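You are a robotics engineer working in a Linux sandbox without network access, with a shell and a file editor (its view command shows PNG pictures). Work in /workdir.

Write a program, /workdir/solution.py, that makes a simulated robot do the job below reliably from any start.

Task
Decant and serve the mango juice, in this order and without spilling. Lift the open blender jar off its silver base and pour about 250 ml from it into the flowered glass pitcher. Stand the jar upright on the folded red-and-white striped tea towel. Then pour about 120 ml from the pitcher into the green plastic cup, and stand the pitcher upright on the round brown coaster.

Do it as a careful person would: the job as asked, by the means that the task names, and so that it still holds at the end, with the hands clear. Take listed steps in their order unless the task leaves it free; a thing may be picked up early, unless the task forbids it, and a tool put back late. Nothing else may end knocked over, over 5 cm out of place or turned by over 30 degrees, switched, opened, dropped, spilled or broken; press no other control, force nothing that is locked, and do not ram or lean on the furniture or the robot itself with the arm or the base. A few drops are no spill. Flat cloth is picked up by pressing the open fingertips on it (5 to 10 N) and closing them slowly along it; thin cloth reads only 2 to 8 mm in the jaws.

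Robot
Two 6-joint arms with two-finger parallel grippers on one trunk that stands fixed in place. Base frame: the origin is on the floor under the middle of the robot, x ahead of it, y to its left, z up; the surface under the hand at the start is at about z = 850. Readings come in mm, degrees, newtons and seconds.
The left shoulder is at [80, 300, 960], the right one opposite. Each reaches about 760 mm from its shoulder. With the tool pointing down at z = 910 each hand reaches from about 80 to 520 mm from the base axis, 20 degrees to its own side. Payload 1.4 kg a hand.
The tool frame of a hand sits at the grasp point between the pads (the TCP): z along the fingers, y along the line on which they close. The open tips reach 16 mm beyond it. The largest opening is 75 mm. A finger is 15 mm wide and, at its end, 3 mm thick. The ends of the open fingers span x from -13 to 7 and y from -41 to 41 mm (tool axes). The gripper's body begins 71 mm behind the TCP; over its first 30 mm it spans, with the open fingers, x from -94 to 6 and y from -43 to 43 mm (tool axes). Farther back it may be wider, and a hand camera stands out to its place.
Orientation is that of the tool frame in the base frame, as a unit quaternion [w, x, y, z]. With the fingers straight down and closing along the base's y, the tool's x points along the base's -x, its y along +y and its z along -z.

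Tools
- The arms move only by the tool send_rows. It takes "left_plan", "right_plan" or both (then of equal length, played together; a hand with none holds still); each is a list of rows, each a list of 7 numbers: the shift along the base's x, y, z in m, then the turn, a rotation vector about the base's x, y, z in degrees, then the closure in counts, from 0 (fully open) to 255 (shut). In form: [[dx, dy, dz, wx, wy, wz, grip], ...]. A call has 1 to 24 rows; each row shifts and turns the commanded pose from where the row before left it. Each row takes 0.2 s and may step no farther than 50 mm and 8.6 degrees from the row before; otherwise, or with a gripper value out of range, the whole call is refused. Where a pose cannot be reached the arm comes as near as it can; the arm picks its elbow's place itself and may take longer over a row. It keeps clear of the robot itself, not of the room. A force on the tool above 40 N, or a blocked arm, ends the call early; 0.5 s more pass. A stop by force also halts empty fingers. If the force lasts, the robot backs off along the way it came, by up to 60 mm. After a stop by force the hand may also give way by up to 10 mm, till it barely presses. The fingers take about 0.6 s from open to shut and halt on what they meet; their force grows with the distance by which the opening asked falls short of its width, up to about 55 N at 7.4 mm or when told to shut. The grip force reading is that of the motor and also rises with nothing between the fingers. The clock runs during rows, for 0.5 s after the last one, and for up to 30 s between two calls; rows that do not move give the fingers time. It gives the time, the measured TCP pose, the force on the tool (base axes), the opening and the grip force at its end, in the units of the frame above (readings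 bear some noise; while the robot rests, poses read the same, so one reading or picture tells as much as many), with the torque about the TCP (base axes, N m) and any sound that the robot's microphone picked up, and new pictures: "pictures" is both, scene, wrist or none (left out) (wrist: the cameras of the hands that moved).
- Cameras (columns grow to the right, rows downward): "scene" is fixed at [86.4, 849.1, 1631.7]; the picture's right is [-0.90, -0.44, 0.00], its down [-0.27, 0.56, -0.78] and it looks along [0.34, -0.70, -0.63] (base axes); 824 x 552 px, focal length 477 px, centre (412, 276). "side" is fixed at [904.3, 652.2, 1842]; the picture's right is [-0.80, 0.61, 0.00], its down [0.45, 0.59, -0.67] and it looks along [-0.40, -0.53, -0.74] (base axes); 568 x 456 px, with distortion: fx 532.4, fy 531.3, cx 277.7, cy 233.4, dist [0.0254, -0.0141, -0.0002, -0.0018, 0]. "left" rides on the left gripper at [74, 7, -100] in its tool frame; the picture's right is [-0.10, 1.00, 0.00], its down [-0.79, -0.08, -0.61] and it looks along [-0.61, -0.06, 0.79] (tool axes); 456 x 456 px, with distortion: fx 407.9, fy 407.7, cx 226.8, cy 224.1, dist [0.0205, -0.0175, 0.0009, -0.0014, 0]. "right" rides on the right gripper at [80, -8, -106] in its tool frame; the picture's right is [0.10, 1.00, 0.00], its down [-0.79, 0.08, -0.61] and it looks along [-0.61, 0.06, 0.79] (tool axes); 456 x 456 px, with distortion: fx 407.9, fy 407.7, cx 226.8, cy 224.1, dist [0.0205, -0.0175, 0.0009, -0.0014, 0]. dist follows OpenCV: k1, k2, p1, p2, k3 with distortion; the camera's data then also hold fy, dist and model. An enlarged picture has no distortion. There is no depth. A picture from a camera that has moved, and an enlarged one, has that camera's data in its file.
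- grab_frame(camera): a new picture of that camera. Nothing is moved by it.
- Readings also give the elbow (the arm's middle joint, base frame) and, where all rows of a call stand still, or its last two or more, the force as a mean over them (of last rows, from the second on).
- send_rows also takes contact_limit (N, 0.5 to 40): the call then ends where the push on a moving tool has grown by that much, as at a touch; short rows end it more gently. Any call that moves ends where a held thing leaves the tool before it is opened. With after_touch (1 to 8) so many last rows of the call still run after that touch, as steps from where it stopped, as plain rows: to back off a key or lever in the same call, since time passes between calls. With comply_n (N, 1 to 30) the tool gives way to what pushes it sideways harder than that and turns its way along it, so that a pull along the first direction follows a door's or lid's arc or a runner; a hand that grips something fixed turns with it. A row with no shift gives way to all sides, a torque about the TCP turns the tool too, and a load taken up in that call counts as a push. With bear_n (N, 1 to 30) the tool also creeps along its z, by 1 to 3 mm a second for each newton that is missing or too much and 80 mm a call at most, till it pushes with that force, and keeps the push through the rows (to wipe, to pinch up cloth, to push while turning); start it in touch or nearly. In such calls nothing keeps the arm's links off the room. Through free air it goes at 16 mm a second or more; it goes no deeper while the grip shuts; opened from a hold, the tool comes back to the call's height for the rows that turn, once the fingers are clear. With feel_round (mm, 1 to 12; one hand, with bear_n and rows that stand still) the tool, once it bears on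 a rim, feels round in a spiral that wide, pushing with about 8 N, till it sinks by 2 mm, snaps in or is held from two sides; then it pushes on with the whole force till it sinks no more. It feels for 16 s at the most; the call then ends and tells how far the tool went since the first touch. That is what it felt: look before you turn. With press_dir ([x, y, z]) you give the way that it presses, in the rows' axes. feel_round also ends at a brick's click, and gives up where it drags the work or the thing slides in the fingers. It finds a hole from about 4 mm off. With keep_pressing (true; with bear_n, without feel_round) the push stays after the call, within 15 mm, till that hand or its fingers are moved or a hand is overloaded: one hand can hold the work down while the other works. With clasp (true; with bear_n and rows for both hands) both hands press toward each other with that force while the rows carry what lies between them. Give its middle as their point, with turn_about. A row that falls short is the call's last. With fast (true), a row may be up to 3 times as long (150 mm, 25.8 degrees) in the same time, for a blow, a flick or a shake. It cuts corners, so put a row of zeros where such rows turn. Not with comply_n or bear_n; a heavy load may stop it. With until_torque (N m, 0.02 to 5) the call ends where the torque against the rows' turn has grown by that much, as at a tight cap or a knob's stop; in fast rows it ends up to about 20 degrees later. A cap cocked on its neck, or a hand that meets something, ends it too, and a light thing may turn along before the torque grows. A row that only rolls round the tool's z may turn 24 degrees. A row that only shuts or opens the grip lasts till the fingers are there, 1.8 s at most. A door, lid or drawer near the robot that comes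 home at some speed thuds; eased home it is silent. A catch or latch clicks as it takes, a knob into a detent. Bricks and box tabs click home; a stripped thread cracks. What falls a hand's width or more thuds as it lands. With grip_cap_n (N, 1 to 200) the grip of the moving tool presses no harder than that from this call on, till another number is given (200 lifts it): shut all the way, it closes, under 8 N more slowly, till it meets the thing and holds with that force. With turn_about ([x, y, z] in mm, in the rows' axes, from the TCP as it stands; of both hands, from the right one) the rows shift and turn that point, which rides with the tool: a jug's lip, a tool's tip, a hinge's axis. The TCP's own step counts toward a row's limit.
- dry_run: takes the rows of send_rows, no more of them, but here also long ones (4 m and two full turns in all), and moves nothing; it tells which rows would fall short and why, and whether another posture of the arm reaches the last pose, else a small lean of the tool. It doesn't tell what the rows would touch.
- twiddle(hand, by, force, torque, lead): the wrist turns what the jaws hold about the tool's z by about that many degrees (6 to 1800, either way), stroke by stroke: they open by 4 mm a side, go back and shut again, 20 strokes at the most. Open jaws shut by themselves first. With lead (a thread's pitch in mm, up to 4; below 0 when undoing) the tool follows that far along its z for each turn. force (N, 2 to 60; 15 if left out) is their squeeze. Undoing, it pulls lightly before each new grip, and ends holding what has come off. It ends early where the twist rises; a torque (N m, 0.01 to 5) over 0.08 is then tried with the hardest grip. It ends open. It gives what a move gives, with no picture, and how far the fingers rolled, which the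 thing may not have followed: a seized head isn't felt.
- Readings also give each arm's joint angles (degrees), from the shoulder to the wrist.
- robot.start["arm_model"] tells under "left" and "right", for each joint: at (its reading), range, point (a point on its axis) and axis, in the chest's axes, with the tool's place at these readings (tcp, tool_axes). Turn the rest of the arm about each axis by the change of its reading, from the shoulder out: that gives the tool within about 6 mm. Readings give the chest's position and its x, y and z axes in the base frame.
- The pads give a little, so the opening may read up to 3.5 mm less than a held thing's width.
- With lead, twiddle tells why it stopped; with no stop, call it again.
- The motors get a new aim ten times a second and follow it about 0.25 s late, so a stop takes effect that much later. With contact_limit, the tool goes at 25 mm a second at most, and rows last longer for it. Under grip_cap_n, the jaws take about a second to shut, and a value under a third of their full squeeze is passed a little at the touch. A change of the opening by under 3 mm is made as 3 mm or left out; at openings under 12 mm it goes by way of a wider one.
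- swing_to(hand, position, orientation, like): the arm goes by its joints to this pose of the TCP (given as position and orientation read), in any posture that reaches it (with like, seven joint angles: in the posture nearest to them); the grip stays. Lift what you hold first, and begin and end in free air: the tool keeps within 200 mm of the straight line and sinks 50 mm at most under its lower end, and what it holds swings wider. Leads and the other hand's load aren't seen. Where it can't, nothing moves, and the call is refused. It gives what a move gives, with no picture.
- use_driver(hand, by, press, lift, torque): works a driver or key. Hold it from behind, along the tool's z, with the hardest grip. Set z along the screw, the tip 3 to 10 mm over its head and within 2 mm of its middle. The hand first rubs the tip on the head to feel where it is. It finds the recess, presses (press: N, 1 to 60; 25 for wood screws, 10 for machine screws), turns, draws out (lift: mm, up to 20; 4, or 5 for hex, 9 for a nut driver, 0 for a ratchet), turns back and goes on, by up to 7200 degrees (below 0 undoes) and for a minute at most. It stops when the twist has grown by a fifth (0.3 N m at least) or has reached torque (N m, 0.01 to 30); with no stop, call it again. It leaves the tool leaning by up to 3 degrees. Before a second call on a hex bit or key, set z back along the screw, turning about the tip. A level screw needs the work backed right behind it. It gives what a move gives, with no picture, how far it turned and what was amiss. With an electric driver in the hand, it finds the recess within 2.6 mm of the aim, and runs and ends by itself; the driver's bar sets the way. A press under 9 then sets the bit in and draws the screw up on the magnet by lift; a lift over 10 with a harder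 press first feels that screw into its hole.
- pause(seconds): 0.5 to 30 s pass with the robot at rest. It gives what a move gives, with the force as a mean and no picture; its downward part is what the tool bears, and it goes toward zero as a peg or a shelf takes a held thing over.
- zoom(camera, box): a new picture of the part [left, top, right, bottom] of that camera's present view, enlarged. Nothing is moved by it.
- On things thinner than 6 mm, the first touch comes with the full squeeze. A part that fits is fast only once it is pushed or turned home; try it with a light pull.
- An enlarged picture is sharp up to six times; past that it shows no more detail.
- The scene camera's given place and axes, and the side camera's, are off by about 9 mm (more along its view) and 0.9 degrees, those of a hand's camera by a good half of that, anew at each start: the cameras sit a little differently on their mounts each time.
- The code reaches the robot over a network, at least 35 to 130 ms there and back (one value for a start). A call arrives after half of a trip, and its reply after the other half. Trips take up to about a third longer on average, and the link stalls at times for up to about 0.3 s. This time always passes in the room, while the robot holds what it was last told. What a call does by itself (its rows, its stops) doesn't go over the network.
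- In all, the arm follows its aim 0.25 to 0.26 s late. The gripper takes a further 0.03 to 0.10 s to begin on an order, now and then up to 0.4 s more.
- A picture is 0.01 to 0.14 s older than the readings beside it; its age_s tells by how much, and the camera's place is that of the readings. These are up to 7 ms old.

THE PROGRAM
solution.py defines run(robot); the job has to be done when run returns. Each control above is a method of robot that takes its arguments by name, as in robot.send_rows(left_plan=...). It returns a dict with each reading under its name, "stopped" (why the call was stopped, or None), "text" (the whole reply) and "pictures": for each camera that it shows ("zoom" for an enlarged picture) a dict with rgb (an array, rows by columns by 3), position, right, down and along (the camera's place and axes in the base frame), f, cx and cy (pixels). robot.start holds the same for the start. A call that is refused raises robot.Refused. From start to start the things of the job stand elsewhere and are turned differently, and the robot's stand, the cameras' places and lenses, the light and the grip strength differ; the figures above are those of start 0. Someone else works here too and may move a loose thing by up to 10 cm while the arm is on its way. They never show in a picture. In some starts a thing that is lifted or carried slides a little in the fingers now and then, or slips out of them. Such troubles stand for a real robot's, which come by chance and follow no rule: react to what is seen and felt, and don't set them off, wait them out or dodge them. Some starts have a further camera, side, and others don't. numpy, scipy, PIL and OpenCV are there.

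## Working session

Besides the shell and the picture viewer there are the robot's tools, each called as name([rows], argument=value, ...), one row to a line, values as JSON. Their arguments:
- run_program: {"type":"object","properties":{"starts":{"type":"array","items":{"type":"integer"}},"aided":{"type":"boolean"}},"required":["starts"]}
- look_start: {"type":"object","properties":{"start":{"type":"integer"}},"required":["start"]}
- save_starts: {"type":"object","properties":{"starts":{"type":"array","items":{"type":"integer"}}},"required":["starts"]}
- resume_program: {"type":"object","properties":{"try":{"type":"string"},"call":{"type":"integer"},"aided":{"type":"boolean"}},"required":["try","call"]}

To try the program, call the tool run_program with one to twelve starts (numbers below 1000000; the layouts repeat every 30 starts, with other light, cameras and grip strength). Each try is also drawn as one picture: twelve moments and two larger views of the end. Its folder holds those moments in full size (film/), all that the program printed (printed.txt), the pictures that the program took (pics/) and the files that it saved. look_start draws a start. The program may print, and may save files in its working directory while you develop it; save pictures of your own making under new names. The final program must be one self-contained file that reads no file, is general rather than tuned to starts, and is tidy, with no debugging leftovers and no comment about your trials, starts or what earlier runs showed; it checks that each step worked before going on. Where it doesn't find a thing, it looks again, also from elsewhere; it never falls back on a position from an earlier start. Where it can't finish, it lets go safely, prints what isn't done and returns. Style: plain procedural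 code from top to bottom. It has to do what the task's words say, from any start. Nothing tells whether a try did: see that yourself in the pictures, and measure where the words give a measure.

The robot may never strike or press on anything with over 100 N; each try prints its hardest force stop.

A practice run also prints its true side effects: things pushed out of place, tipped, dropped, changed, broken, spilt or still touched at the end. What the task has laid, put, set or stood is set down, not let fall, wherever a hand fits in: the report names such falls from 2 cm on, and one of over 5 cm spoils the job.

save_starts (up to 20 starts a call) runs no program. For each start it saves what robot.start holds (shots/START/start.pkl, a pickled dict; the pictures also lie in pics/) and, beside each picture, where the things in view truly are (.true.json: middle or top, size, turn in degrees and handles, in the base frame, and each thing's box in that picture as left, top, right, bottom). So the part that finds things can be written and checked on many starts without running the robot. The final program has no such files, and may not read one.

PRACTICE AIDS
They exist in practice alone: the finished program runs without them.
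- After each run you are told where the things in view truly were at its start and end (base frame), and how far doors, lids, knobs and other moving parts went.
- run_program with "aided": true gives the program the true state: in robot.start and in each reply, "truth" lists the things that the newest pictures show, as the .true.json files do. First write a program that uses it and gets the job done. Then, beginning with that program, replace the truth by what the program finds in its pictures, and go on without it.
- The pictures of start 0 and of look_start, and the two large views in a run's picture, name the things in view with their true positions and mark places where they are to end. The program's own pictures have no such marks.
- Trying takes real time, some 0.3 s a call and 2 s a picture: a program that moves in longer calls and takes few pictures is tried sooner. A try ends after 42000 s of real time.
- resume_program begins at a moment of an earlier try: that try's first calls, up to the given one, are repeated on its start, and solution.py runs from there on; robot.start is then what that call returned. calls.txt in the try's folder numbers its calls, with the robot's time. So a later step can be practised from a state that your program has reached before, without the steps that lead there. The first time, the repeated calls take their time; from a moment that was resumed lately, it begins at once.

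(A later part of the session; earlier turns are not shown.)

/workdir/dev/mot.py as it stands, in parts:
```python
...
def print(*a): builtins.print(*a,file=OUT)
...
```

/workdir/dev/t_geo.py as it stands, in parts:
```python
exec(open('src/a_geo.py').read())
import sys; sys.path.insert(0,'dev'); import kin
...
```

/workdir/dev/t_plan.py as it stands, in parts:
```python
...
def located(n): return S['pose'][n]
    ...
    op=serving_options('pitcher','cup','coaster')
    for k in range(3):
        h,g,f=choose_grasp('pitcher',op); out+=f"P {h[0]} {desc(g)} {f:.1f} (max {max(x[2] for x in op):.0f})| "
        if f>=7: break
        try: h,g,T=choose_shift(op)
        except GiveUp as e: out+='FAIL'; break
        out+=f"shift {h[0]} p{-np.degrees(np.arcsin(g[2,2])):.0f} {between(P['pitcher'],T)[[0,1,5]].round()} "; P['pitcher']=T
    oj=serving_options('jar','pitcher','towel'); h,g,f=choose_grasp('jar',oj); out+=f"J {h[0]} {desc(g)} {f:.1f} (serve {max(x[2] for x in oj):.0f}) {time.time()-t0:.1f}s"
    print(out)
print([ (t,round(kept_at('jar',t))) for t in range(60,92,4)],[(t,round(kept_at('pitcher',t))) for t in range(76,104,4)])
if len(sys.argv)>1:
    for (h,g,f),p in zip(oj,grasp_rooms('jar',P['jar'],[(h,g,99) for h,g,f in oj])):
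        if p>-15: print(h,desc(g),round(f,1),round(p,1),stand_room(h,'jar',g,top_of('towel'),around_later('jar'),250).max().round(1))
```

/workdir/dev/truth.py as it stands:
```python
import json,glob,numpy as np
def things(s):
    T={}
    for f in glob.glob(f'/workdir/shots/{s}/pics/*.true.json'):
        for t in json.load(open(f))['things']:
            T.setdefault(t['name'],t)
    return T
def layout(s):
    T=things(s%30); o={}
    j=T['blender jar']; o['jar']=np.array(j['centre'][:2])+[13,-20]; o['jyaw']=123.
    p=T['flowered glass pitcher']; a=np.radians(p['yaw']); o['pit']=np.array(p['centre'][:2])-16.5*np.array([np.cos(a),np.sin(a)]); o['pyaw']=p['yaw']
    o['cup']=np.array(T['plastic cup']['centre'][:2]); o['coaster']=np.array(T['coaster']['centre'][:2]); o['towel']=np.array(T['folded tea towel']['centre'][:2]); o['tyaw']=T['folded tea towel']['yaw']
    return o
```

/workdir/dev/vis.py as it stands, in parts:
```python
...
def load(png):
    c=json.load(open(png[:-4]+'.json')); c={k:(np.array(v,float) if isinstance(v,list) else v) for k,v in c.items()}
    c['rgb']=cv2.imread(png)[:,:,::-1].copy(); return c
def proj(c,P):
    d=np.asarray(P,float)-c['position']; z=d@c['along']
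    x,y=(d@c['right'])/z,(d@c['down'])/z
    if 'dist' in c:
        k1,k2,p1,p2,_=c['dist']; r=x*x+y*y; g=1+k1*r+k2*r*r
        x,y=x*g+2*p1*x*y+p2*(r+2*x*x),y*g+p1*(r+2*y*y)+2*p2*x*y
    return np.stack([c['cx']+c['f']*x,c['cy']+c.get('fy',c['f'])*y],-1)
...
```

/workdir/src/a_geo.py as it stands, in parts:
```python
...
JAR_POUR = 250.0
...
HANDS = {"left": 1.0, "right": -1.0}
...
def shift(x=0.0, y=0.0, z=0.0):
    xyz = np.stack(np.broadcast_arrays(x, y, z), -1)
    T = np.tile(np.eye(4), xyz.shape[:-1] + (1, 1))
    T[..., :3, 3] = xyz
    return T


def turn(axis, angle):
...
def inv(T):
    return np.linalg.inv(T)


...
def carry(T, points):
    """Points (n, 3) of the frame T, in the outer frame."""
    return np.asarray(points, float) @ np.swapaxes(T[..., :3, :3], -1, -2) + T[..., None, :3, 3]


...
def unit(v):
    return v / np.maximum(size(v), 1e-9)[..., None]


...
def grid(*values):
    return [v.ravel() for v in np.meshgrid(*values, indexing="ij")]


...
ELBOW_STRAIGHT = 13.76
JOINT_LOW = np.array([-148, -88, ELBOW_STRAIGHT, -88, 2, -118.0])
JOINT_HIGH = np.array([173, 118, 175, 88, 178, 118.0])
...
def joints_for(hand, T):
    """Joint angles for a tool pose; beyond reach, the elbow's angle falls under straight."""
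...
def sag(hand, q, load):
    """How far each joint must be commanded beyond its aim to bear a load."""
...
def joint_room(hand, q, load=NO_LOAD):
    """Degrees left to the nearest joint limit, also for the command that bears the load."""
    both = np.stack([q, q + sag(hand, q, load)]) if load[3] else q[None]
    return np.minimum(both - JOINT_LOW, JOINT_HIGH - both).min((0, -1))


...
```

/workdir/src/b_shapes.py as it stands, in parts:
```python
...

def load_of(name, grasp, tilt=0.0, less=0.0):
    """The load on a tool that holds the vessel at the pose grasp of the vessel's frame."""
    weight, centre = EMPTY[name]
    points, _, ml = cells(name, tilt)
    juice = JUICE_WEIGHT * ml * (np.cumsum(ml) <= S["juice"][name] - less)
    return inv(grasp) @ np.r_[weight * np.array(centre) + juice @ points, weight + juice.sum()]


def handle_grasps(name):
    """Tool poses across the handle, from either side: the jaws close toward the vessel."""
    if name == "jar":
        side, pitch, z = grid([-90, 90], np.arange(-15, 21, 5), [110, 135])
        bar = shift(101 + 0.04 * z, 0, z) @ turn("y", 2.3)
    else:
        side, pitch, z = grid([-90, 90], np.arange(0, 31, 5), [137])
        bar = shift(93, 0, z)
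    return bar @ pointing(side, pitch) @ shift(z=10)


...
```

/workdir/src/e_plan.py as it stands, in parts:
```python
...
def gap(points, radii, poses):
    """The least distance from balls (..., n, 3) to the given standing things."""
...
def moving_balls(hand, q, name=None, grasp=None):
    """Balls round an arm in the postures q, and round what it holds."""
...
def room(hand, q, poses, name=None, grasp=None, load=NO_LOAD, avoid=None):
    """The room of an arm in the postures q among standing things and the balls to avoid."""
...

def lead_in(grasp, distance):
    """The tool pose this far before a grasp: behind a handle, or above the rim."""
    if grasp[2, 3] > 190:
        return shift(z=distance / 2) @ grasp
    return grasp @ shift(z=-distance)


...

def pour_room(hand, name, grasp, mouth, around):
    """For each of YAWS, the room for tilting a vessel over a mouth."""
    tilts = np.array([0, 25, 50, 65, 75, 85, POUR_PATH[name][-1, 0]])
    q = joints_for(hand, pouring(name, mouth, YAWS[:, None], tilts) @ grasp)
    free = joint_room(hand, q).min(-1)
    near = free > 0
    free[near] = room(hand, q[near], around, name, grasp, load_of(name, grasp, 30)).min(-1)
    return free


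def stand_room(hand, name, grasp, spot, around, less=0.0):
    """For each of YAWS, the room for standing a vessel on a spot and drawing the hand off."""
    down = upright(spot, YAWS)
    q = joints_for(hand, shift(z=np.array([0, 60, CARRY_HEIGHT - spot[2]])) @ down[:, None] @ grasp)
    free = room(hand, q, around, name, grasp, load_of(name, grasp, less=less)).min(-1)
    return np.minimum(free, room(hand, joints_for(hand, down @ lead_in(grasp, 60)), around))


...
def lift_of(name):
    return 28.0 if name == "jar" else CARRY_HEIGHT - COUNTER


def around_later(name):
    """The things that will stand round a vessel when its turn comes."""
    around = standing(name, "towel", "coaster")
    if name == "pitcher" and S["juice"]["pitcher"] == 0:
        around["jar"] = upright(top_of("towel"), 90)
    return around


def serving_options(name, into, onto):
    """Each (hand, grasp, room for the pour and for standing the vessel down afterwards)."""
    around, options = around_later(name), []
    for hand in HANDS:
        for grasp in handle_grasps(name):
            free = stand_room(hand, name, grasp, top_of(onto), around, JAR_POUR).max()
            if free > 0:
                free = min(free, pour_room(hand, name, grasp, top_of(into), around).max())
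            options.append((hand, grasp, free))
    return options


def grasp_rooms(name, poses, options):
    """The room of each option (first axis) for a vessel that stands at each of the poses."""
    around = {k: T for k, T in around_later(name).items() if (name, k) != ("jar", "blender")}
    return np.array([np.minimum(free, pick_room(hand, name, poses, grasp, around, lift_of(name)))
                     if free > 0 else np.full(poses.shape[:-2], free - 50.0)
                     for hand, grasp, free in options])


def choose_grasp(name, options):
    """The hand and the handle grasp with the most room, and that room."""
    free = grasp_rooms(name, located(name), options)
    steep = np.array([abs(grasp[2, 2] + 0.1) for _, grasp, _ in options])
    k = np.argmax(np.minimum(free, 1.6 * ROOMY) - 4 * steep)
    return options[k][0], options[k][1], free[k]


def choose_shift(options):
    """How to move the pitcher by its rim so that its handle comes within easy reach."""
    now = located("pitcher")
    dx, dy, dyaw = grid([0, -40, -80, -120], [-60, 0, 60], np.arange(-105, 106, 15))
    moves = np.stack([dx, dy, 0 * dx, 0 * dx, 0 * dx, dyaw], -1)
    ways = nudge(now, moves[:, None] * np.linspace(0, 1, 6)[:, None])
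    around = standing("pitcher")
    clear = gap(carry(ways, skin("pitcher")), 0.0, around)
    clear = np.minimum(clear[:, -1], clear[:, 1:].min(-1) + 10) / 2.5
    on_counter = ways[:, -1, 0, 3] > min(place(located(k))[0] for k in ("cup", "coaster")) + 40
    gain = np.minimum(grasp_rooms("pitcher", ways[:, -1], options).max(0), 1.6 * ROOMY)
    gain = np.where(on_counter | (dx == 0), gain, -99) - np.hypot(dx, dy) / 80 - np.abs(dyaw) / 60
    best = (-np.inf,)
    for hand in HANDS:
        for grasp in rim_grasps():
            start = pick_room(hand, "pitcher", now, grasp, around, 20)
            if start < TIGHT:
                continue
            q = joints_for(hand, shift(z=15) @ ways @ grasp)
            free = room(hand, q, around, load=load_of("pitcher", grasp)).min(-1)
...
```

```bash
cd /workdir && python3 - <<'E'
s=open('src/a_geo.py').read()
s=s.replace("JOINT_LOW = np.array([-148, -88, ELBOW_STRAIGHT, -88, 2, -118.0])","JOINT_LOW = np.array([-148, -88, -90, -88, 2, -118.0])")
s=s.replace('''    """Degrees left to the nearest joint limit, also for the command that bears the load."""
    both = np.stack([q, q + sag(hand, q, load)]) if load[3] else q[None]
    return np.minimum(both - JOINT_LOW, JOINT_HIGH - both).min((0, -1))''','''    """Degrees left to the joint limits with this load, or the reach left in steps of 1.5 mm."""
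    both = np.stack([q, q + sag(hand, q, load)]) if load[3] else q[None]
    bend = q[..., 2] - ELBOW_STRAIGHT
    reach = np.where(bend > 0, bend ** 2 / 51, bend / 0.44)
    return np.minimum(np.minimum(both - JOINT_LOW, JOINT_HIGH - both).min((0, -1)), reach / 1.5)''')
open('src/a_geo.py','w').write(s)
s=open('src/b_shapes.py').read()
s=s.replace("grid([-90, 90], np.arange(-15, 21, 5), [110, 135])","grid([-90, 90], np.arange(-20, 11, 5), [108, 135])")
open('src/b_shapes.py','w').write(s)
s=open('src/e_plan.py').read()
a=s.index("def lead_in"); b=s.index("def pour_room")
s=s[:a]+'''def lead_in(grasp, share=1.0):
    """The tool pose on the way to a grasp: from behind and above a handle, or above the rim."""
    if grasp[2, 3] > 190:
        return shift(z=45 * share) @ grasp
    level = np.degrees(np.arcsin(grasp[2, 2]))
    back = unit(grasp[:3, 2] * [1, 1, 0]) * -62 * share
    rise = (40 if level > -2 else 15) * share ** 2
    return shift(back[0], back[1], rise) @ grasp @ turn("y", max(level + 5, 0) * share)


def way_in(grasp):
    return np.stack([lead_in(grasp, share) for share in (1, 0.75, 0.5, 0.25, 0)])


def pick_room(hand, name, poses, grasp, around, lift):
    """The room for taking a vessel that stands at any of the poses."""
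    free = room(hand, joints_for(hand, poses[..., None, :, :] @ way_in(grasp)[::2]), around).min(-1)
    raised = shift(z=np.array([0, lift])) @ poses[..., None, :, :] @ grasp
    loaded = joint_room(hand, joints_for(hand, raised), load_of(name, grasp)).min(-1)
    return np.minimum(free, loaded)


'''+s[b:]
s=s.replace("def stand_room(hand, name, grasp, spot, around, less=0.0):","def stand_room(hand, name, grasp, spot, around):").replace("around, JAR_POUR).max()","around).max()")
s=s.replace('''    free = room(hand, q, around, name, grasp, load_of(name, grasp, less=less)).min(-1)
    return np.minimum(free, room(hand, joints_for(hand, down @ lead_in(grasp, 60)), around))''','''    free = room(hand, q, around, name, grasp, load_of(name, grasp) / 2).min(-1)
    return np.minimum(free, room(hand, joints_for(hand, down @ lead_in(grasp)), around))''')
s=s.replace("return 28.0 if","return 22.0 if")
s=s.replace('''def choose_shift(options):
    """How to move the pitcher by its rim so that its handle comes within easy reach."""''','''def choose_shift(options, keep_clear):
    """How to move the pitcher by its rim: its handle within easy reach, clear of some balls."""''')
s=s.replace('''    gain = np.where(on_counter''','''    if keep_clear is not None:
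        beside = gap(carry(inv(ways[:, -1]), keep_clear[0]), keep_clear[1], {"pitcher": np.eye(4)})
        gain = np.minimum(gain, beside / 2.5)
    gain = np.where(on_counter''')
s=s.replace('''def grasp_rooms(name, poses, options):''','''def grasp_rooms(name, poses, options, ignore=()):''').replace('''    around = {k: T for k, T in around_later(name).items() if (name, k) != ("jar", "blender")}
''','''    around = {k: T for k, T in around_later(name).items() if k not in ignore}
''').replace("def choose_grasp(name, options):","def choose_grasp(name, options, ignore=()):").replace("grasp_rooms(name, located(name), options)","grasp_rooms(name, located(name), options, ignore)")
s+='''def swept(hand, tools, name=None, grasp=None):
    """The balls that an arm passes through in the given tool poses."""
    centres, radii = moving_balls(hand, joints_for(hand, tools), name, grasp)
    return centres.reshape(-1, 3), np.tile(radii, len(tools))


'''
open('src/e_plan.py','w').write(s)
s=open('src/b_shapes.py').read()
s=s.replace(", less=0.0","").replace(" - less)",")")
open('src/b_shapes.py','w').write(s)
s=open('dev/t_plan.py').read()
s=s.replace("    for k in range(3):","    oj=serving_options('jar','pitcher','towel'); hj,gj,fj=choose_grasp('jar',oj,['pitcher']); kc=swept(hj,P['jar']@way_in(gj))\n    for k in range(3):").replace("if f>=7: break","if f>=6 and gap(*kc,{'pitcher':P['pitcher']})>15: break").replace("choose_shift(op)","choose_shift(op,kc)")
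s=s.replace("print([ (t","if 0: print([ (t").replace(",250).max",").max").replace(" (max {max(x[2] for x in op):.0f})","").replace(" (serve {max(x[2] for x in oj):.0f}) {time.time()-t0:.1f}s","")
open('dev/t_plan.py','w').write(s)
E
python3 dev/t_plan.py;  python3 dev/t_plan.py 13;  python3 dev/t_plan.py 8
```

```text
 0 y   5 P l side-1 p-0 z137 -20.3| shift l p39 [-40. -60.   0.] P l side-1 p-0 z137 8.1| J l side-1 p-5 z109 6.7
 1 y   5 P r side-1 p30 z132 -66.2| shift r p39 [  0.   0. -60.] P r side+1 p10 z135 9.4| J r side-1 p-15 z138 9.2
 2 y 171 P r side-1 p5 z136 9.8| J l side-1 p-5 z109 6.7
 3 y 101 P r side-1 p5 z136 8.7| J l side-1 p-0 z108 9.2
 4 y -81 P l side+1 p5 z136 7.9| J l side-1 p-0 z108 9.2
 5 y   3 P l side-1 p-0 z137 8.1| J l side-1 p-5 z109 6.7
 6 y -12 P r side+1 p-0 z137 -16.2| shift l p39 [ 0.  0. 30.] P l side-1 p-0 z137 8.1| J l side-1 p-0 z108 9.2
 7 y  -6 P r side+1 p-0 z137 -12.8| shift l p39 [ 0.  0. 30.] P l side-1 p5 z136 8.0| J l side-1 p-5 z109 6.7
 8 y  98 P r side-1 p5 z136 8.2| J r side-1 p-10 z110 3.6
 9 y   7 P l side-1 p-0 z137 -51.1| shift l p29 [-40.   0.  30.] P l side-1 p5 z136 8.5| J l side-1 p-0 z108 9.2
10 y  14 P l side-1 p5 z136 8.0| J l side-1 p-5 z109 6.7
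11 y 178 P r side-1 p5 z136 -0.4| shift r p20 [  0.   0. -45.] P r side-1 p5 z136 9.2| J l side-1 p-5 z109 3.6
12 y 100 P r side-1 p5 z136 9.2| J l side-1 p-5 z109 6.7
13 y   2 P l side-1 p-0 z137 -74.0| shift r p29 [-80.   0.  60.] P r side-1 p5 z136 9.8| J l side-1 p-5 z109 -1.0
14 y  -7 P r side+1 p-0 z137 -17.2| shift r p39 [-40.  60. -45.] P r side+1 p30 z132 10.0| J l side-1 p5 z107 9.2
15 y  94 P l side-1 p5 z136 7.8| J l side-1 p-5 z109 6.7
16 y -82 P l side+1 p5 z136 8.4| shift l p39 [-40.  60.   0.] P l side+1 p5 z136 8.4| J l side-1 p-5 z136 9.2
17 y  -8 P l side-1 p25 z133 -50.0| shift r p20 [-80.   0.  45.] P l side-1 p5 z136 8.0| J l side-1 p-5 z109 6.7
18 y -95 P r side+1 p5 z136 -0.4| shift l p29 [  0. -60.  30.] P r side+1 p5 z136 7.9| J l side-1 p-5 z109 -1.0
19 y  19 P l side-1 p-0 z137 -1.9| shift l p39 [  0. -60.   0.] P l side-1 p5 z136 9.1| J l side-1 p-0 z108 9.2
20 y -90 P l side+1 p30 z132 0.5| shift l p39 [ 0.  0. 30.] P l side+1 p15 z134 10.0| J l side-1 p-0 z108 9.2
21 y  82 P l side-1 p5 z136 7.9| J l side-1 p-5 z109 4.1
22 y 102 P r side-1 p5 z136 10.0| J r side-1 p5 z107 8.9
23 y   1 P l side-1 p25 z133 -50.1| shift r p39 [ 0.  0. 60.] P r side-1 p10 z135 10.0| J r side-1 p-10 z110 3.6
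24 y 111 P r side-1 p5 z136 10.0| J l side-1 p-5 z109 3.4
25 y -90 P r side+1 p5 z136 8.2| J l side-1 p-0 z108 9.2
26 y  -2 P r side+1 p-0 z137 -16.8| shift r p39 [ 0.  0. 30.] P l side-1 p5 z136 8.2| J l side-1 p-5 z109 6.7
27 y-173 P l side+1 p5 z136 8.4| J l side-1 p-0 z108 9.2
28 y  -8 P r side+1 p-0 z137 -20.1| shift l p39 [  0.   0. -30.] P r side+1 p10 z135 8.9| J l side-1 p-5 z109 6.7
29 y-174 P r side+1 p20 z134 -32.2| shift r p39 [ 0.  0. 15.] P r side+1 p10 z135 9.6| J r side-1 p-0 z108 9.2
13 y   2 P l side-1 p-0 z137 -74.0| shift r p29 [-80.   0.  60.] P r side-1 p5 z136 9.8| J l side-1 p-5 z109 -1.0
left side-1 p-20 z111 -27.3 -2.0 -27.3
left side-1 p-20 z138 -21.7 -11.1 -21.7
left side-1 p-15 z111 -16.6 -1.7 -16.6
left side-1 p-15 z138 -10.6 -10.8 -10.6
left side-1 p-10 z110 -4.3 -1.4 -4.3
left side-1 p-10 z137 1.9 -10.4 1.9
left side-1 p-5 z109 6.7 -1.0 6.7
left side-1 p-5 z136 9.2 -10.1 16.5
left side-1 p-0 z108 9.2 -6.6 10.0
left side-1 p-0 z135 9.2 -14.1 20.8
 8 y  98 P r side-1 p5 z136 8.2| J r side-1 p-10 z110 3.6
left side-1 p-20 z111 -40.2 -9.5 -40.2
left side-1 p-15 z111 -28.1 -9.1 -28.1
left side-1 p-10 z110 -13.7 -8.7 -13.7
left side-1 p-5 z109 2.5 -8.4 2.5
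left side-1 p-0 z108 9.2 -8.0 10.0
right side-1 p-20 z111 -1.8 -4.4 -1.8
right side-1 p-20 z138 9.0 3.6 9.0
right side-1 p-15 z111 0.7 2.4 0.7
right side-1 p-15 z138 9.2 2.6 11.5
right side-1 p-10 z110 3.6 4.5 3.6
right side-1 p-10 z137 9.2 -2.1 14.4
right side-1 p-5 z109 6.7 -1.1 6.7
right side-1 p-5 z136 9.2 -8.4 17.5
right side-1 p-0 z108 9.2 -8.3 10.0
```

```bash
cd /workdir && python3 - <<'E'
s=open('src/e_plan.py').read()
a=s.index("def lead_in"); b=s.index("def pick_room")
s=s[:a]+'''def way_in(grasp):
    """Tool poses that lead to a grasp: from behind a handle, or from above the rim."""
    share = np.linspace(1, 0, 5)
    if grasp[2, 3] > 190:
        return shift(z=45 * share) @ grasp
    back = -62 * unit(grasp[:3, 2] * [1, 1, 0])
    return shift(back[0] * share, back[1] * share, 14 * share) @ grasp


def way_out(grasp):
    """The way back from a grasp; the fingers dip, which lifts the camera off the counter."""
    dip = max(np.degrees(np.arcsin(grasp[2, 2])) + 8, 0)
    return way_in(grasp)[::-1] @ turn("y", np.linspace(0, dip, 5))


'''+s[b:]
s=s.replace("down @ lead_in(grasp))","down @ way_out(grasp)[-1])")
open('src/e_plan.py','w').write(s)
E
python3 dev/t_plan.py;  python3 dev/t_plan.py 13
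```

```text
 0 y   5 P l side-1 p-0 z137 -8.6| shift l p39 [-40.   0. -30.] P r side+1 p-0 z137 8.1| J l side-1 p-5 z109 6.7
 1 y   5 P r side-1 p30 z132 -66.2| shift r p39 [  0.   0. -60.] P r side+1 p10 z135 9.4| J r side-1 p-15 z138 9.2
 2 y 171 P r side-1 p5 z136 9.8| J l side-1 p-5 z109 6.7
 3 y 101 P r side-1 p5 z136 8.7| J l side-1 p-0 z108 9.2
 4 y -81 P l side+1 p5 z136 7.9| J l side-1 p-0 z108 9.2
 5 y   3 P l side-1 p-0 z137 8.1| J l side-1 p-5 z109 6.7
 6 y -12 P r side+1 p-0 z137 -16.2| shift l p39 [ 0.  0. 30.] P l side-1 p-0 z137 8.1| J l side-1 p-0 z108 9.2
 7 y  -6 P r side+1 p-0 z137 -13.3| shift l p39 [ 0.  0. 30.] P l side-1 p5 z136 8.0| J l side-1 p-5 z109 6.7
 8 y  98 P r side-1 p5 z136 8.2| shift r p39 [  0.   0. -15.] P r side-1 p5 z136 8.2| J r side-1 p-20 z138 5.5
 9 y   7 P l side-1 p-0 z137 -51.1| shift l p29 [-40.   0.  30.] P l side-1 p5 z136 8.5| J l side-1 p-0 z108 9.2
10 y  14 P l side-1 p5 z136 8.0| J l side-1 p-5 z109 6.7
11 y 178 P r side-1 p5 z136 -0.5| shift r p20 [  0.   0. -45.] P r side-1 p5 z136 9.2| J l side-1 p-5 z109 3.6
12 y 100 P r side-1 p5 z136 9.2| J l side-1 p-5 z109 6.7
13 y   2 P l side-1 p-0 z137 -74.0| shift r p29 [-80.   0.  60.] P r side-1 p5 z136 9.8| J l side-1 p-5 z109 0.2
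14 y  -7 P r side+1 p-0 z137 -17.2| shift r p39 [-40.  60. -45.] P r side+1 p25 z133 10.0| J l side-1 p5 z107 9.2
15 y  94 P l side-1 p5 z136 7.8| J l side-1 p-5 z109 6.7
16 y -82 P l side+1 p5 z136 8.4| shift l p39 [-40.  60.   0.] P l side+1 p5 z136 8.4| J l side-1 p-0 z108 8.8
17 y  -8 P l side-1 p25 z133 -50.0| shift r p20 [-80.   0.  45.] P l side-1 p5 z136 8.0| J l side-1 p-5 z109 6.7
18 y -95 P r side+1 p-0 z137 0.2| shift l p29 [  0. -60.  30.] P r side+1 p5 z136 7.9| J l side-1 p-5 z109 0.2
19 y  19 P l side-1 p5 z136 -4.8| shift l p39 [  0. -60.   0.] P l side-1 p5 z136 9.1| J l side-1 p-0 z108 9.2
20 y -90 P l side+1 p30 z132 1.8| shift l p39 [ 0.  0. 30.] P l side+1 p15 z134 10.0| J l side-1 p-0 z108 9.2
21 y  82 P l side-1 p5 z136 7.9| J l side-1 p-5 z109 4.1
22 y 102 P r side-1 p5 z136 10.0| J r side-1 p5 z107 8.9
23 y   1 P l side-1 p25 z133 -50.1| shift r p39 [ 0.  0. 60.] P r side-1 p10 z135 10.0| J r side-1 p-20 z138 5.5
24 y 111 P r side-1 p5 z136 10.0| J l side-1 p-5 z109 3.4
25 y -90 P r side+1 p5 z136 8.2| J l side-1 p-0 z108 9.2
26 y  -2 P r side+1 p-0 z137 -17.7| shift r p39 [ 0.  0. 30.] P l side-1 p5 z136 8.2| J l side-1 p-5 z109 6.7
27 y-173 P l side+1 p5 z136 8.4| J l side-1 p-0 z108 9.2
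28 y  -8 P r side+1 p-0 z137 -20.1| shift l p39 [  0.   0. -30.] P r side+1 p10 z135 8.9| J l side-1 p-5 z109 6.7
29 y-174 P r side+1 p20 z134 -32.2| shift r p39 [ 0.  0. 15.] P r side+1 p10 z135 9.6| J r side-1 p-0 z108 9.2
13 y   2 P l side-1 p-0 z137 -74.0| shift r p29 [-80.   0.  60.] P r side-1 p5 z136 9.8| J l side-1 p-5 z109 0.2
left side-1 p-20 z111 -27.3 7.3 -27.3
left side-1 p-20 z138 -21.7 3.7 -21.7
left side-1 p-15 z111 -16.6 7.4 -16.6
left side-1 p-15 z138 -10.6 2.4 -10.6
left side-1 p-10 z110 -4.3 4.9 -4.3
left side-1 p-10 z137 1.9 -0.8 1.9
left side-1 p-5 z109 6.7 0.2 6.7
left side-1 p-5 z136 9.2 -6.4 16.5
left side-1 p-0 z108 9.2 -6.6 10.0
left side-1 p-0 z135 9.2 -14.1 20.8
```

```bash
cd /workdir && python3 - <<'E'
s=open('src/e_plan.py').read()
s=s.replace('''    free = room(hand, q, around, name, grasp, load_of(name, grasp) / 2).min(-1)
    return np.minimum(free, room(hand, joints_for(hand, down @ way_out(grasp)[-1]), around))''','''    free = room(hand, q, around, name, grasp).min(-1)
    free = np.minimum(free, joint_room(hand, q, load_of(name, grasp)).min(-1) + 10)
    return np.minimum(free, room(hand, joints_for(hand, down @ way_out(grasp)[-1]), around)) + 1''')
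open('src/e_plan.py','w').write(s)
s=open('src/b_shapes.py').read()
s=s.replace("np.arange(-20, 11, 5), [108, 135])","[-20, -15, -11, -8, -4, 0, 5], [108, 134])").replace("shift(z=10)","shift(z=8)")
open('src/b_shapes.py','w').write(s)
E
python3 dev/t_plan.py 13 | head -12
cat > dev/fing.py <<'E'
import sys,pickle; sys.path.insert(0,'dev')
exec(open('src/a_geo.py').read())
import vis
acc={}
for s in range(30):
    d=pickle.load(open(f'shots/{s}/start.pkl','rb'))
    for h in HANDS:
        c=d['pictures'][h]; q=d[h+'_orientation']; T=shift(*d[h+'_position']); T[:3,:3]=Rotation.from_quat([*q[1:],q[0]]).as_matrix()
        if s<4: print(h,carry(inv(T),[c['position']]).round(1),(T[:3,:3].T@c['along']).round(3),round(c['f']),sorted(c) if s==0 else '')
        c={k:(np.array(v) if isinstance(v,list) else v) for k,v in c.items()}
        # picture of the plane x=7 of the tool
        y,z=np.meshgrid(np.arange(-100,100,.25),np.arange(60,-110,-.25)); P=carry(T,np.stack([7+0*y,y,z],-1).reshape(-1,3))
        uv=vis.proj(c,P).reshape(*y.shape,2).astype(np.float32)-.5
        acc.setdefault(h,[]).append(cv2.remap(c['rgb'],uv[...,0],uv[...,1],cv2.INTER_LINEAR,borderValue=(255,0,0)))
ims=[]
for h in HANDS:
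    m=np.median(np.array(acc[h]),0); im=(255*(m/255)**.6).astype(np.uint8)[:,:,::-1].copy()
    for a in range(-100,100,10):
        for b in range(-100,60,10): cv2.circle(im,(int((a+100)*4),int((60-b)*4)),3 if a%50==0 and b%50==0 else 1,(0,0,255),-1)
    ims.append(im)
cv2.imwrite('v/m1.jpg',np.hstack(ims))
E
python3 dev/fing.py
```

```text
13 y   2 P l side-1 p-0 z137 -73.4| shift r p29 [-80. -60.  60.] P r side-1 p5 z136 10.0| J l side-1 p-8 z109 4.1
left side-1 p-20 z111 -24.3 7.2 -24.3
left side-1 p-20 z137 -18.2 4.7 -18.2
left side-1 p-15 z110 -13.5 8.2 -13.5
left side-1 p-15 z136 -6.9 3.5 -6.9
left side-1 p-11 z110 -3.9 6.4 -3.9
left side-1 p-11 z136 2.8 1.0 2.8
left side-1 p-8 z109 4.2 4.1 4.2
left side-1 p-8 z135 9.2 -1.7 10.4
left side-1 p-4 z109 8.3 -0.2 8.3
left side-1 p-4 z135 9.2 -6.7 18.7
left side-1 p-0 z108 9.2 -5.9 11.0
left [[ 75.3   7.8 -99.3]] [-0.61  -0.059  0.791] 408 ['age_s', 'along', 'cx', 'cy', 'dist', 'down', 'f', 'fy', 'model', 'position', 'rgb', 'right']
right [[  80.    -8.6 -107. ]] [-0.61   0.059  0.79 ] 408 ['age_s', 'along', 'cx', 'cy', 'dist', 'down', 'f', 'fy', 'model', 'position', 'rgb', 'right']
left [[  78.4    8.1 -106. ]] [-0.61 -0.06  0.79] 408 
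right [[  79.5   -6.8 -106.8]] [-0.61  0.06  0.79] 408 
left [[  78.8    7.2 -106.1]] [-0.607 -0.062  0.792] 408 
right [[  78.2   -7.3 -106.7]] [-0.608  0.059  0.792] 408 
left [[  78.9    8.5 -106. ]] [-0.609 -0.059  0.791] 408 
right [[  80.6   -6.8 -106.9]] [-0.609  0.059  0.791] 408 
```

View /workdir/v/m1.jpg

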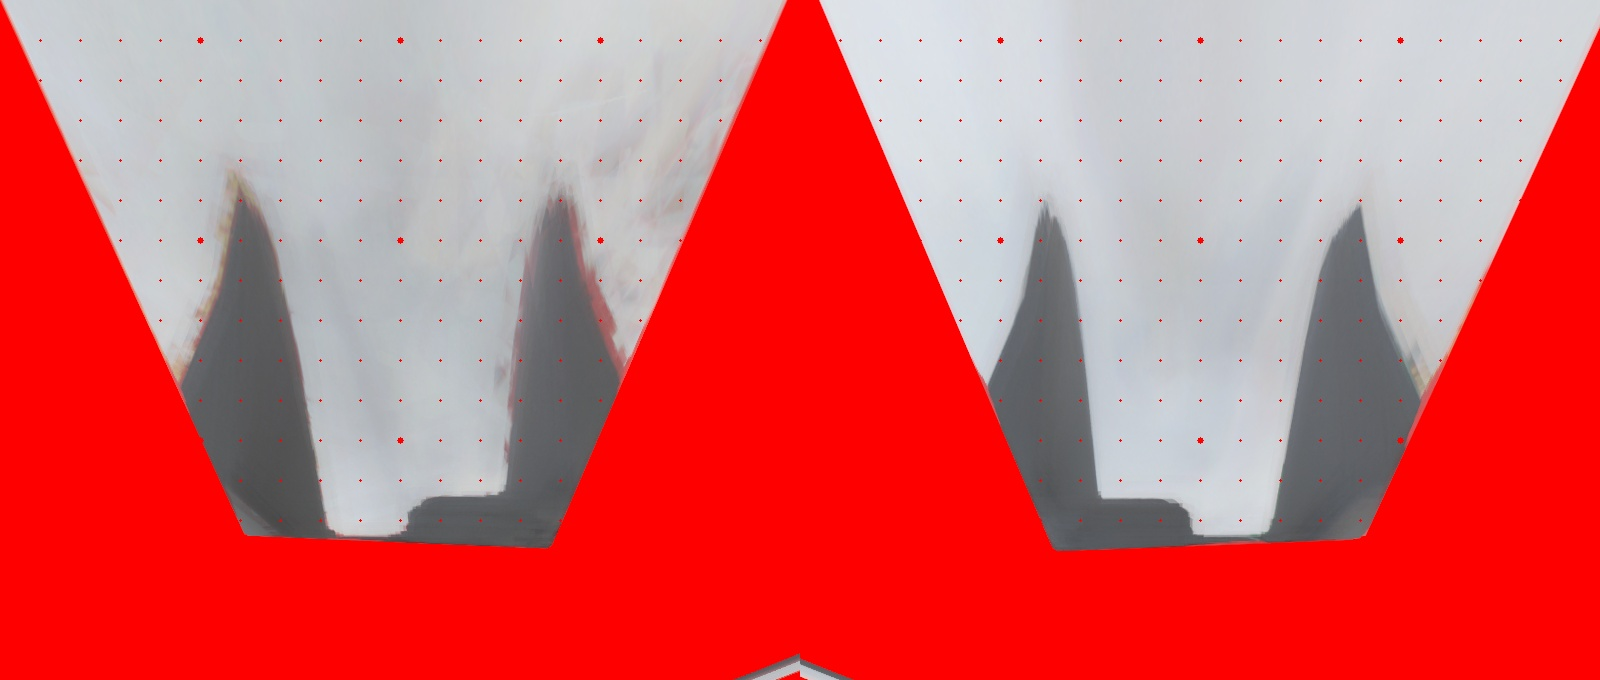

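```bash
cd /workdir && cat > dev/fing2.py <<'E'
import sys,pickle; sys.path.insert(0,'dev')
exec(open('src/a_geo.py').read())
import vis
ims=[]
for s in range(6):
    d=pickle.load(open(f'shots/{s}/start.pkl','rb'))
    for h in HANDS:
        c=d['pictures'][h]; q=d[h+'_orientation']; T=shift(*d[h+'_position']); T[:3,:3]=Rotation.from_quat([*q[1:],q[0]]).as_matrix()
        c={k:(np.array(v) if isinstance(v,list) else v) for k,v in c.items()}
        im=(255*(c['rgb'][:,:,::-1]/255)**.6).astype(np.uint8)
        w=37.5
        for sg in(1,-1):
            P=np.array([[7,w,-71],[7,w,-5],[0,w+1,16],[-6,w+1,16],[-13,w,3],[-70,w,-65]])*[1,sg,1]
            cv2.polylines(im,[vis.proj(c,carry(T,P)).astype(np.int32)],0,(0,0,255))
            P=np.array([[0,w+3,16],[5,w+8,-18],[7,w+18,-36],[7,w+45,-64],[7,0,-65]])*[1,sg,1]
            cv2.polylines(im,[vis.proj(c,carry(T,P)).astype(np.int32)],0,(0,255,0))
        ims.append(im)
cv2.imwrite('v/m1.jpg',np.vstack([np.hstack(ims[i:i+4]) for i in(0,4,8)]))
E
python3 dev/fing2.py
```

```text
(no output)
```

View /workdir/v/m1.jpg

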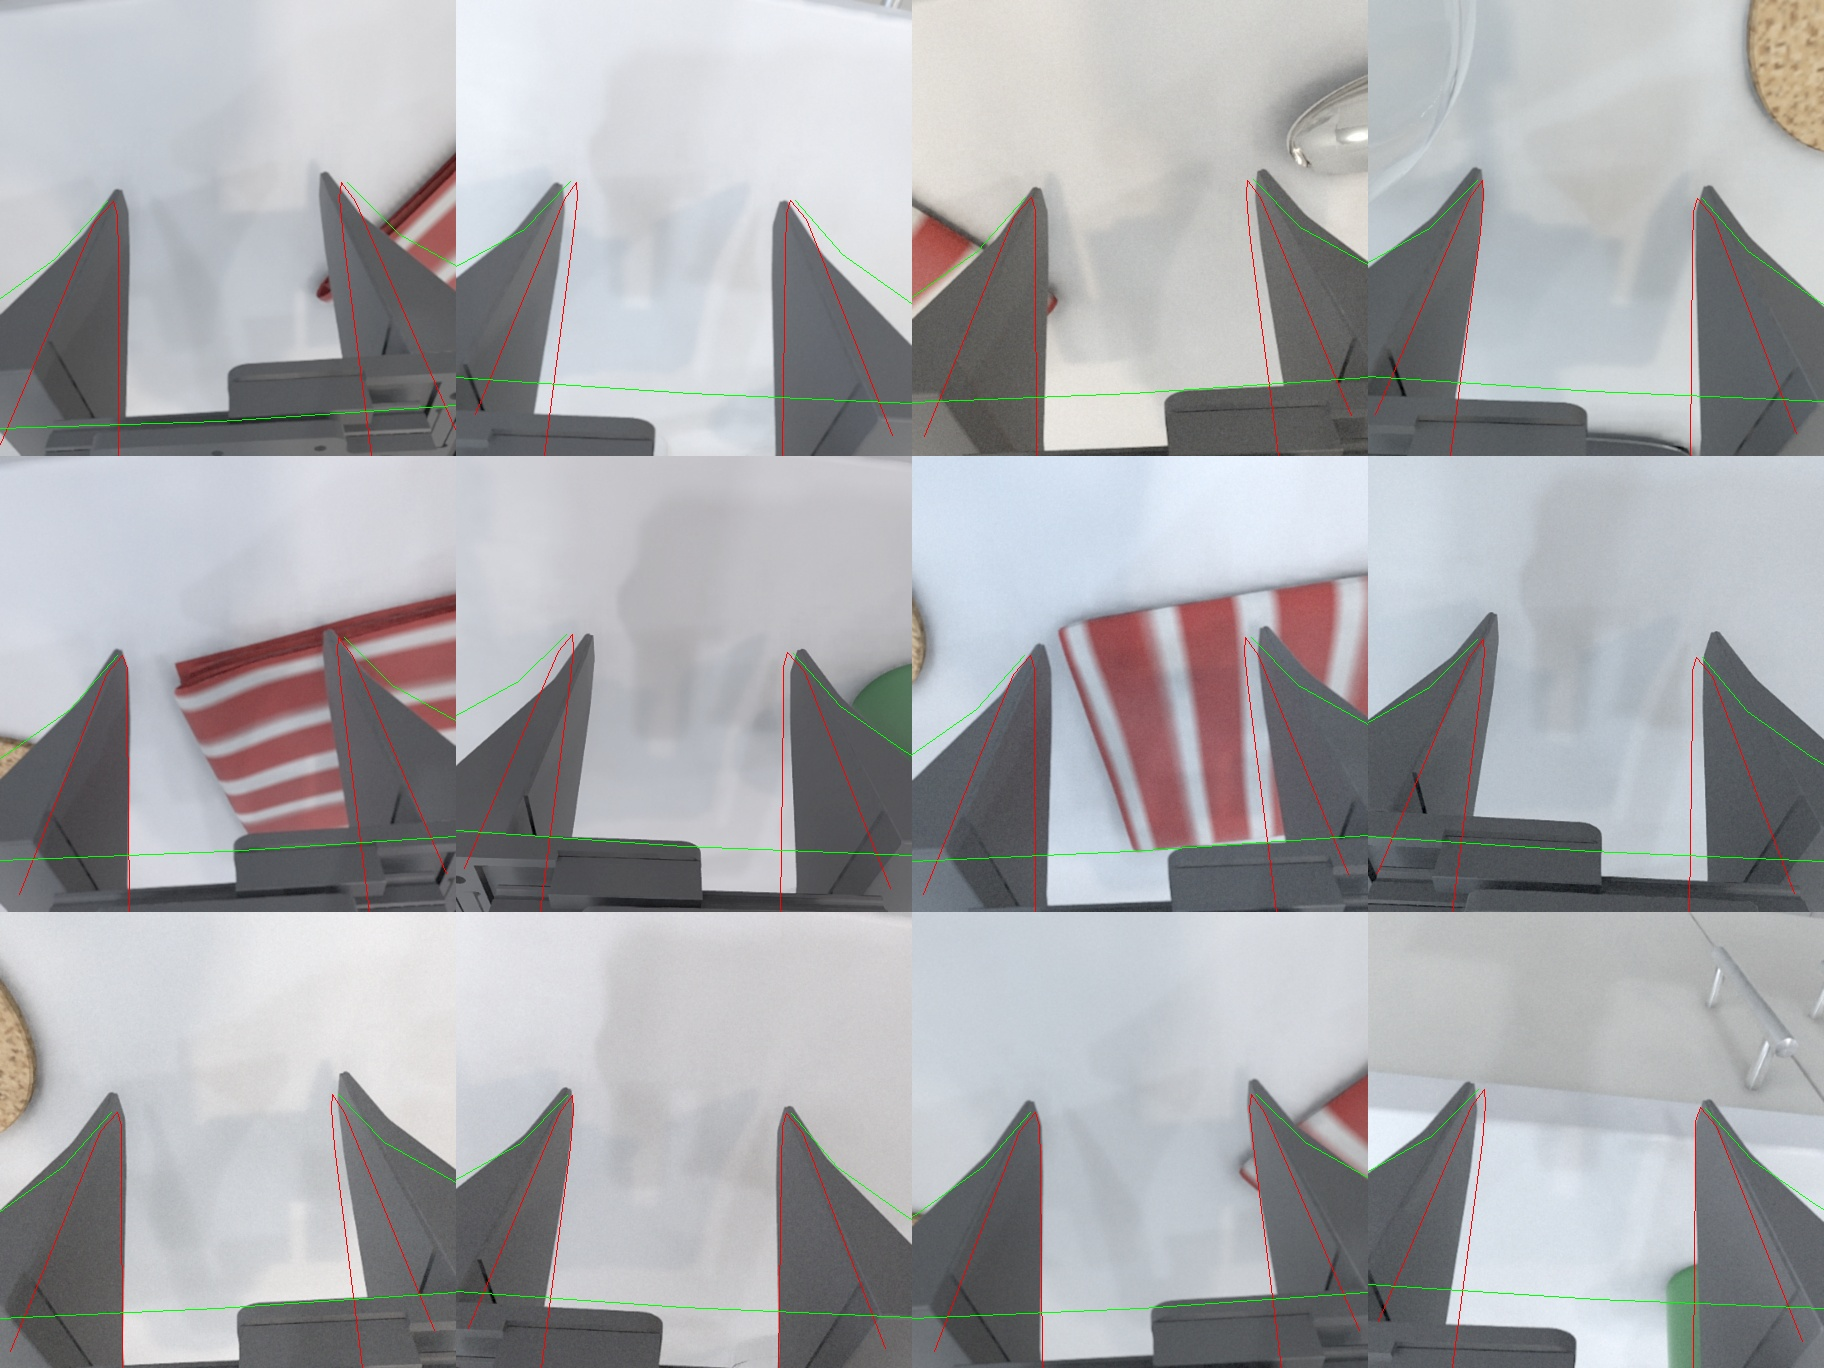

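```bash
cd /workdir && df -h . | tail -1 && python3 - <<'E'
import pickle,numpy as np,json
P=[]
for s in range(30):
    d=pickle.load(open(f'shots/{s}/start.pkl','rb')); P.append(d['left_position']+d['right_position']+d['left_orientation'][1:3]+d['right_orientation'][1:3])
P=np.array(P); print(np.unique((P/[20,20,20,20,20,20,.2,.2,.2,.2]).round()*[20,20,20,20,20,20,.2,.2,.2,.2],axis=0))
a=json.load(open('runs/003_start1/pics/000_scene.json'));b=json.load(open('runs/003_start1/pics/001_zoom.json'));print(a,b)
print(json.load(open('runs/004_start3/pics/015_right.json')),json.load(open('runs/004_start3/pics/016_zoom.json')))
E
```

```text
/dev/vda        252G  2.1G   80G   3% /
[[ 300.  300.  880.  300. -300.  880.    0.    1.    0.    1.]
 [ 300.  300.  880.  400. -300.  880.    0.    1.   -0.    1.]
 [ 400.  300.  880.  300. -300.  880.    0.    1.   -0.    1.]
 [ 400.  300.  880.  380. -400.  880.    0.    1.    0.    1.]
 [ 400.  300.  880.  400. -300.  880.    0.    1.   -0.    1.]
 [ 400.  300.  880.  480. -200.  880.    0.    1.   -0.    1.]]
{'position': [262.5, -894.8, 1625.2], 'right': [0.9472, -0.3205, 0.0], 'down': [-0.1958, -0.5788, -0.7916], 'along': [0.2537, 0.7498, -0.611], 'f': 575.6, 'cx': 412.0, 'cy': 276.0, 'age_s': 0.108} {'position': [262.5, -894.8, 1625.2], 'right': [0.9472, -0.3205, 0.0], 'down': [-0.1958, -0.5788, -0.7916], 'along': [0.2537, 0.7498, -0.611], 'f': 1654.9, 'cx': 19.6, 'cy': 506.0, 'age_s': 0.088}
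{'position': [330.4, -116.5, 964.2], 'right': [-0.6434, 0.761, -0.0827], 'down': [-0.1724, -0.0389, 0.9842], 'along': [0.7458, 0.6476, 0.1562], 'f': 407.9, 'cx': 226.8, 'cy': 224.1, 'fy': 407.7, 'dist': [0.0205, -0.0175, 0.0009, -0.0014, 0], 'model': 'radial', 'age_s': 0.039} {'position': [330.4, -116.6, 964.2], 'right': [-0.6435, 0.7609, -0.0826], 'down': [-0.1723, -0.0388, 0.9842], 'along': [0.7457, 0.6476, 0.1561], 'f': 817.7, 'cx': 452.3, 'cy': 448.0, 'age_s': 0.055}
```

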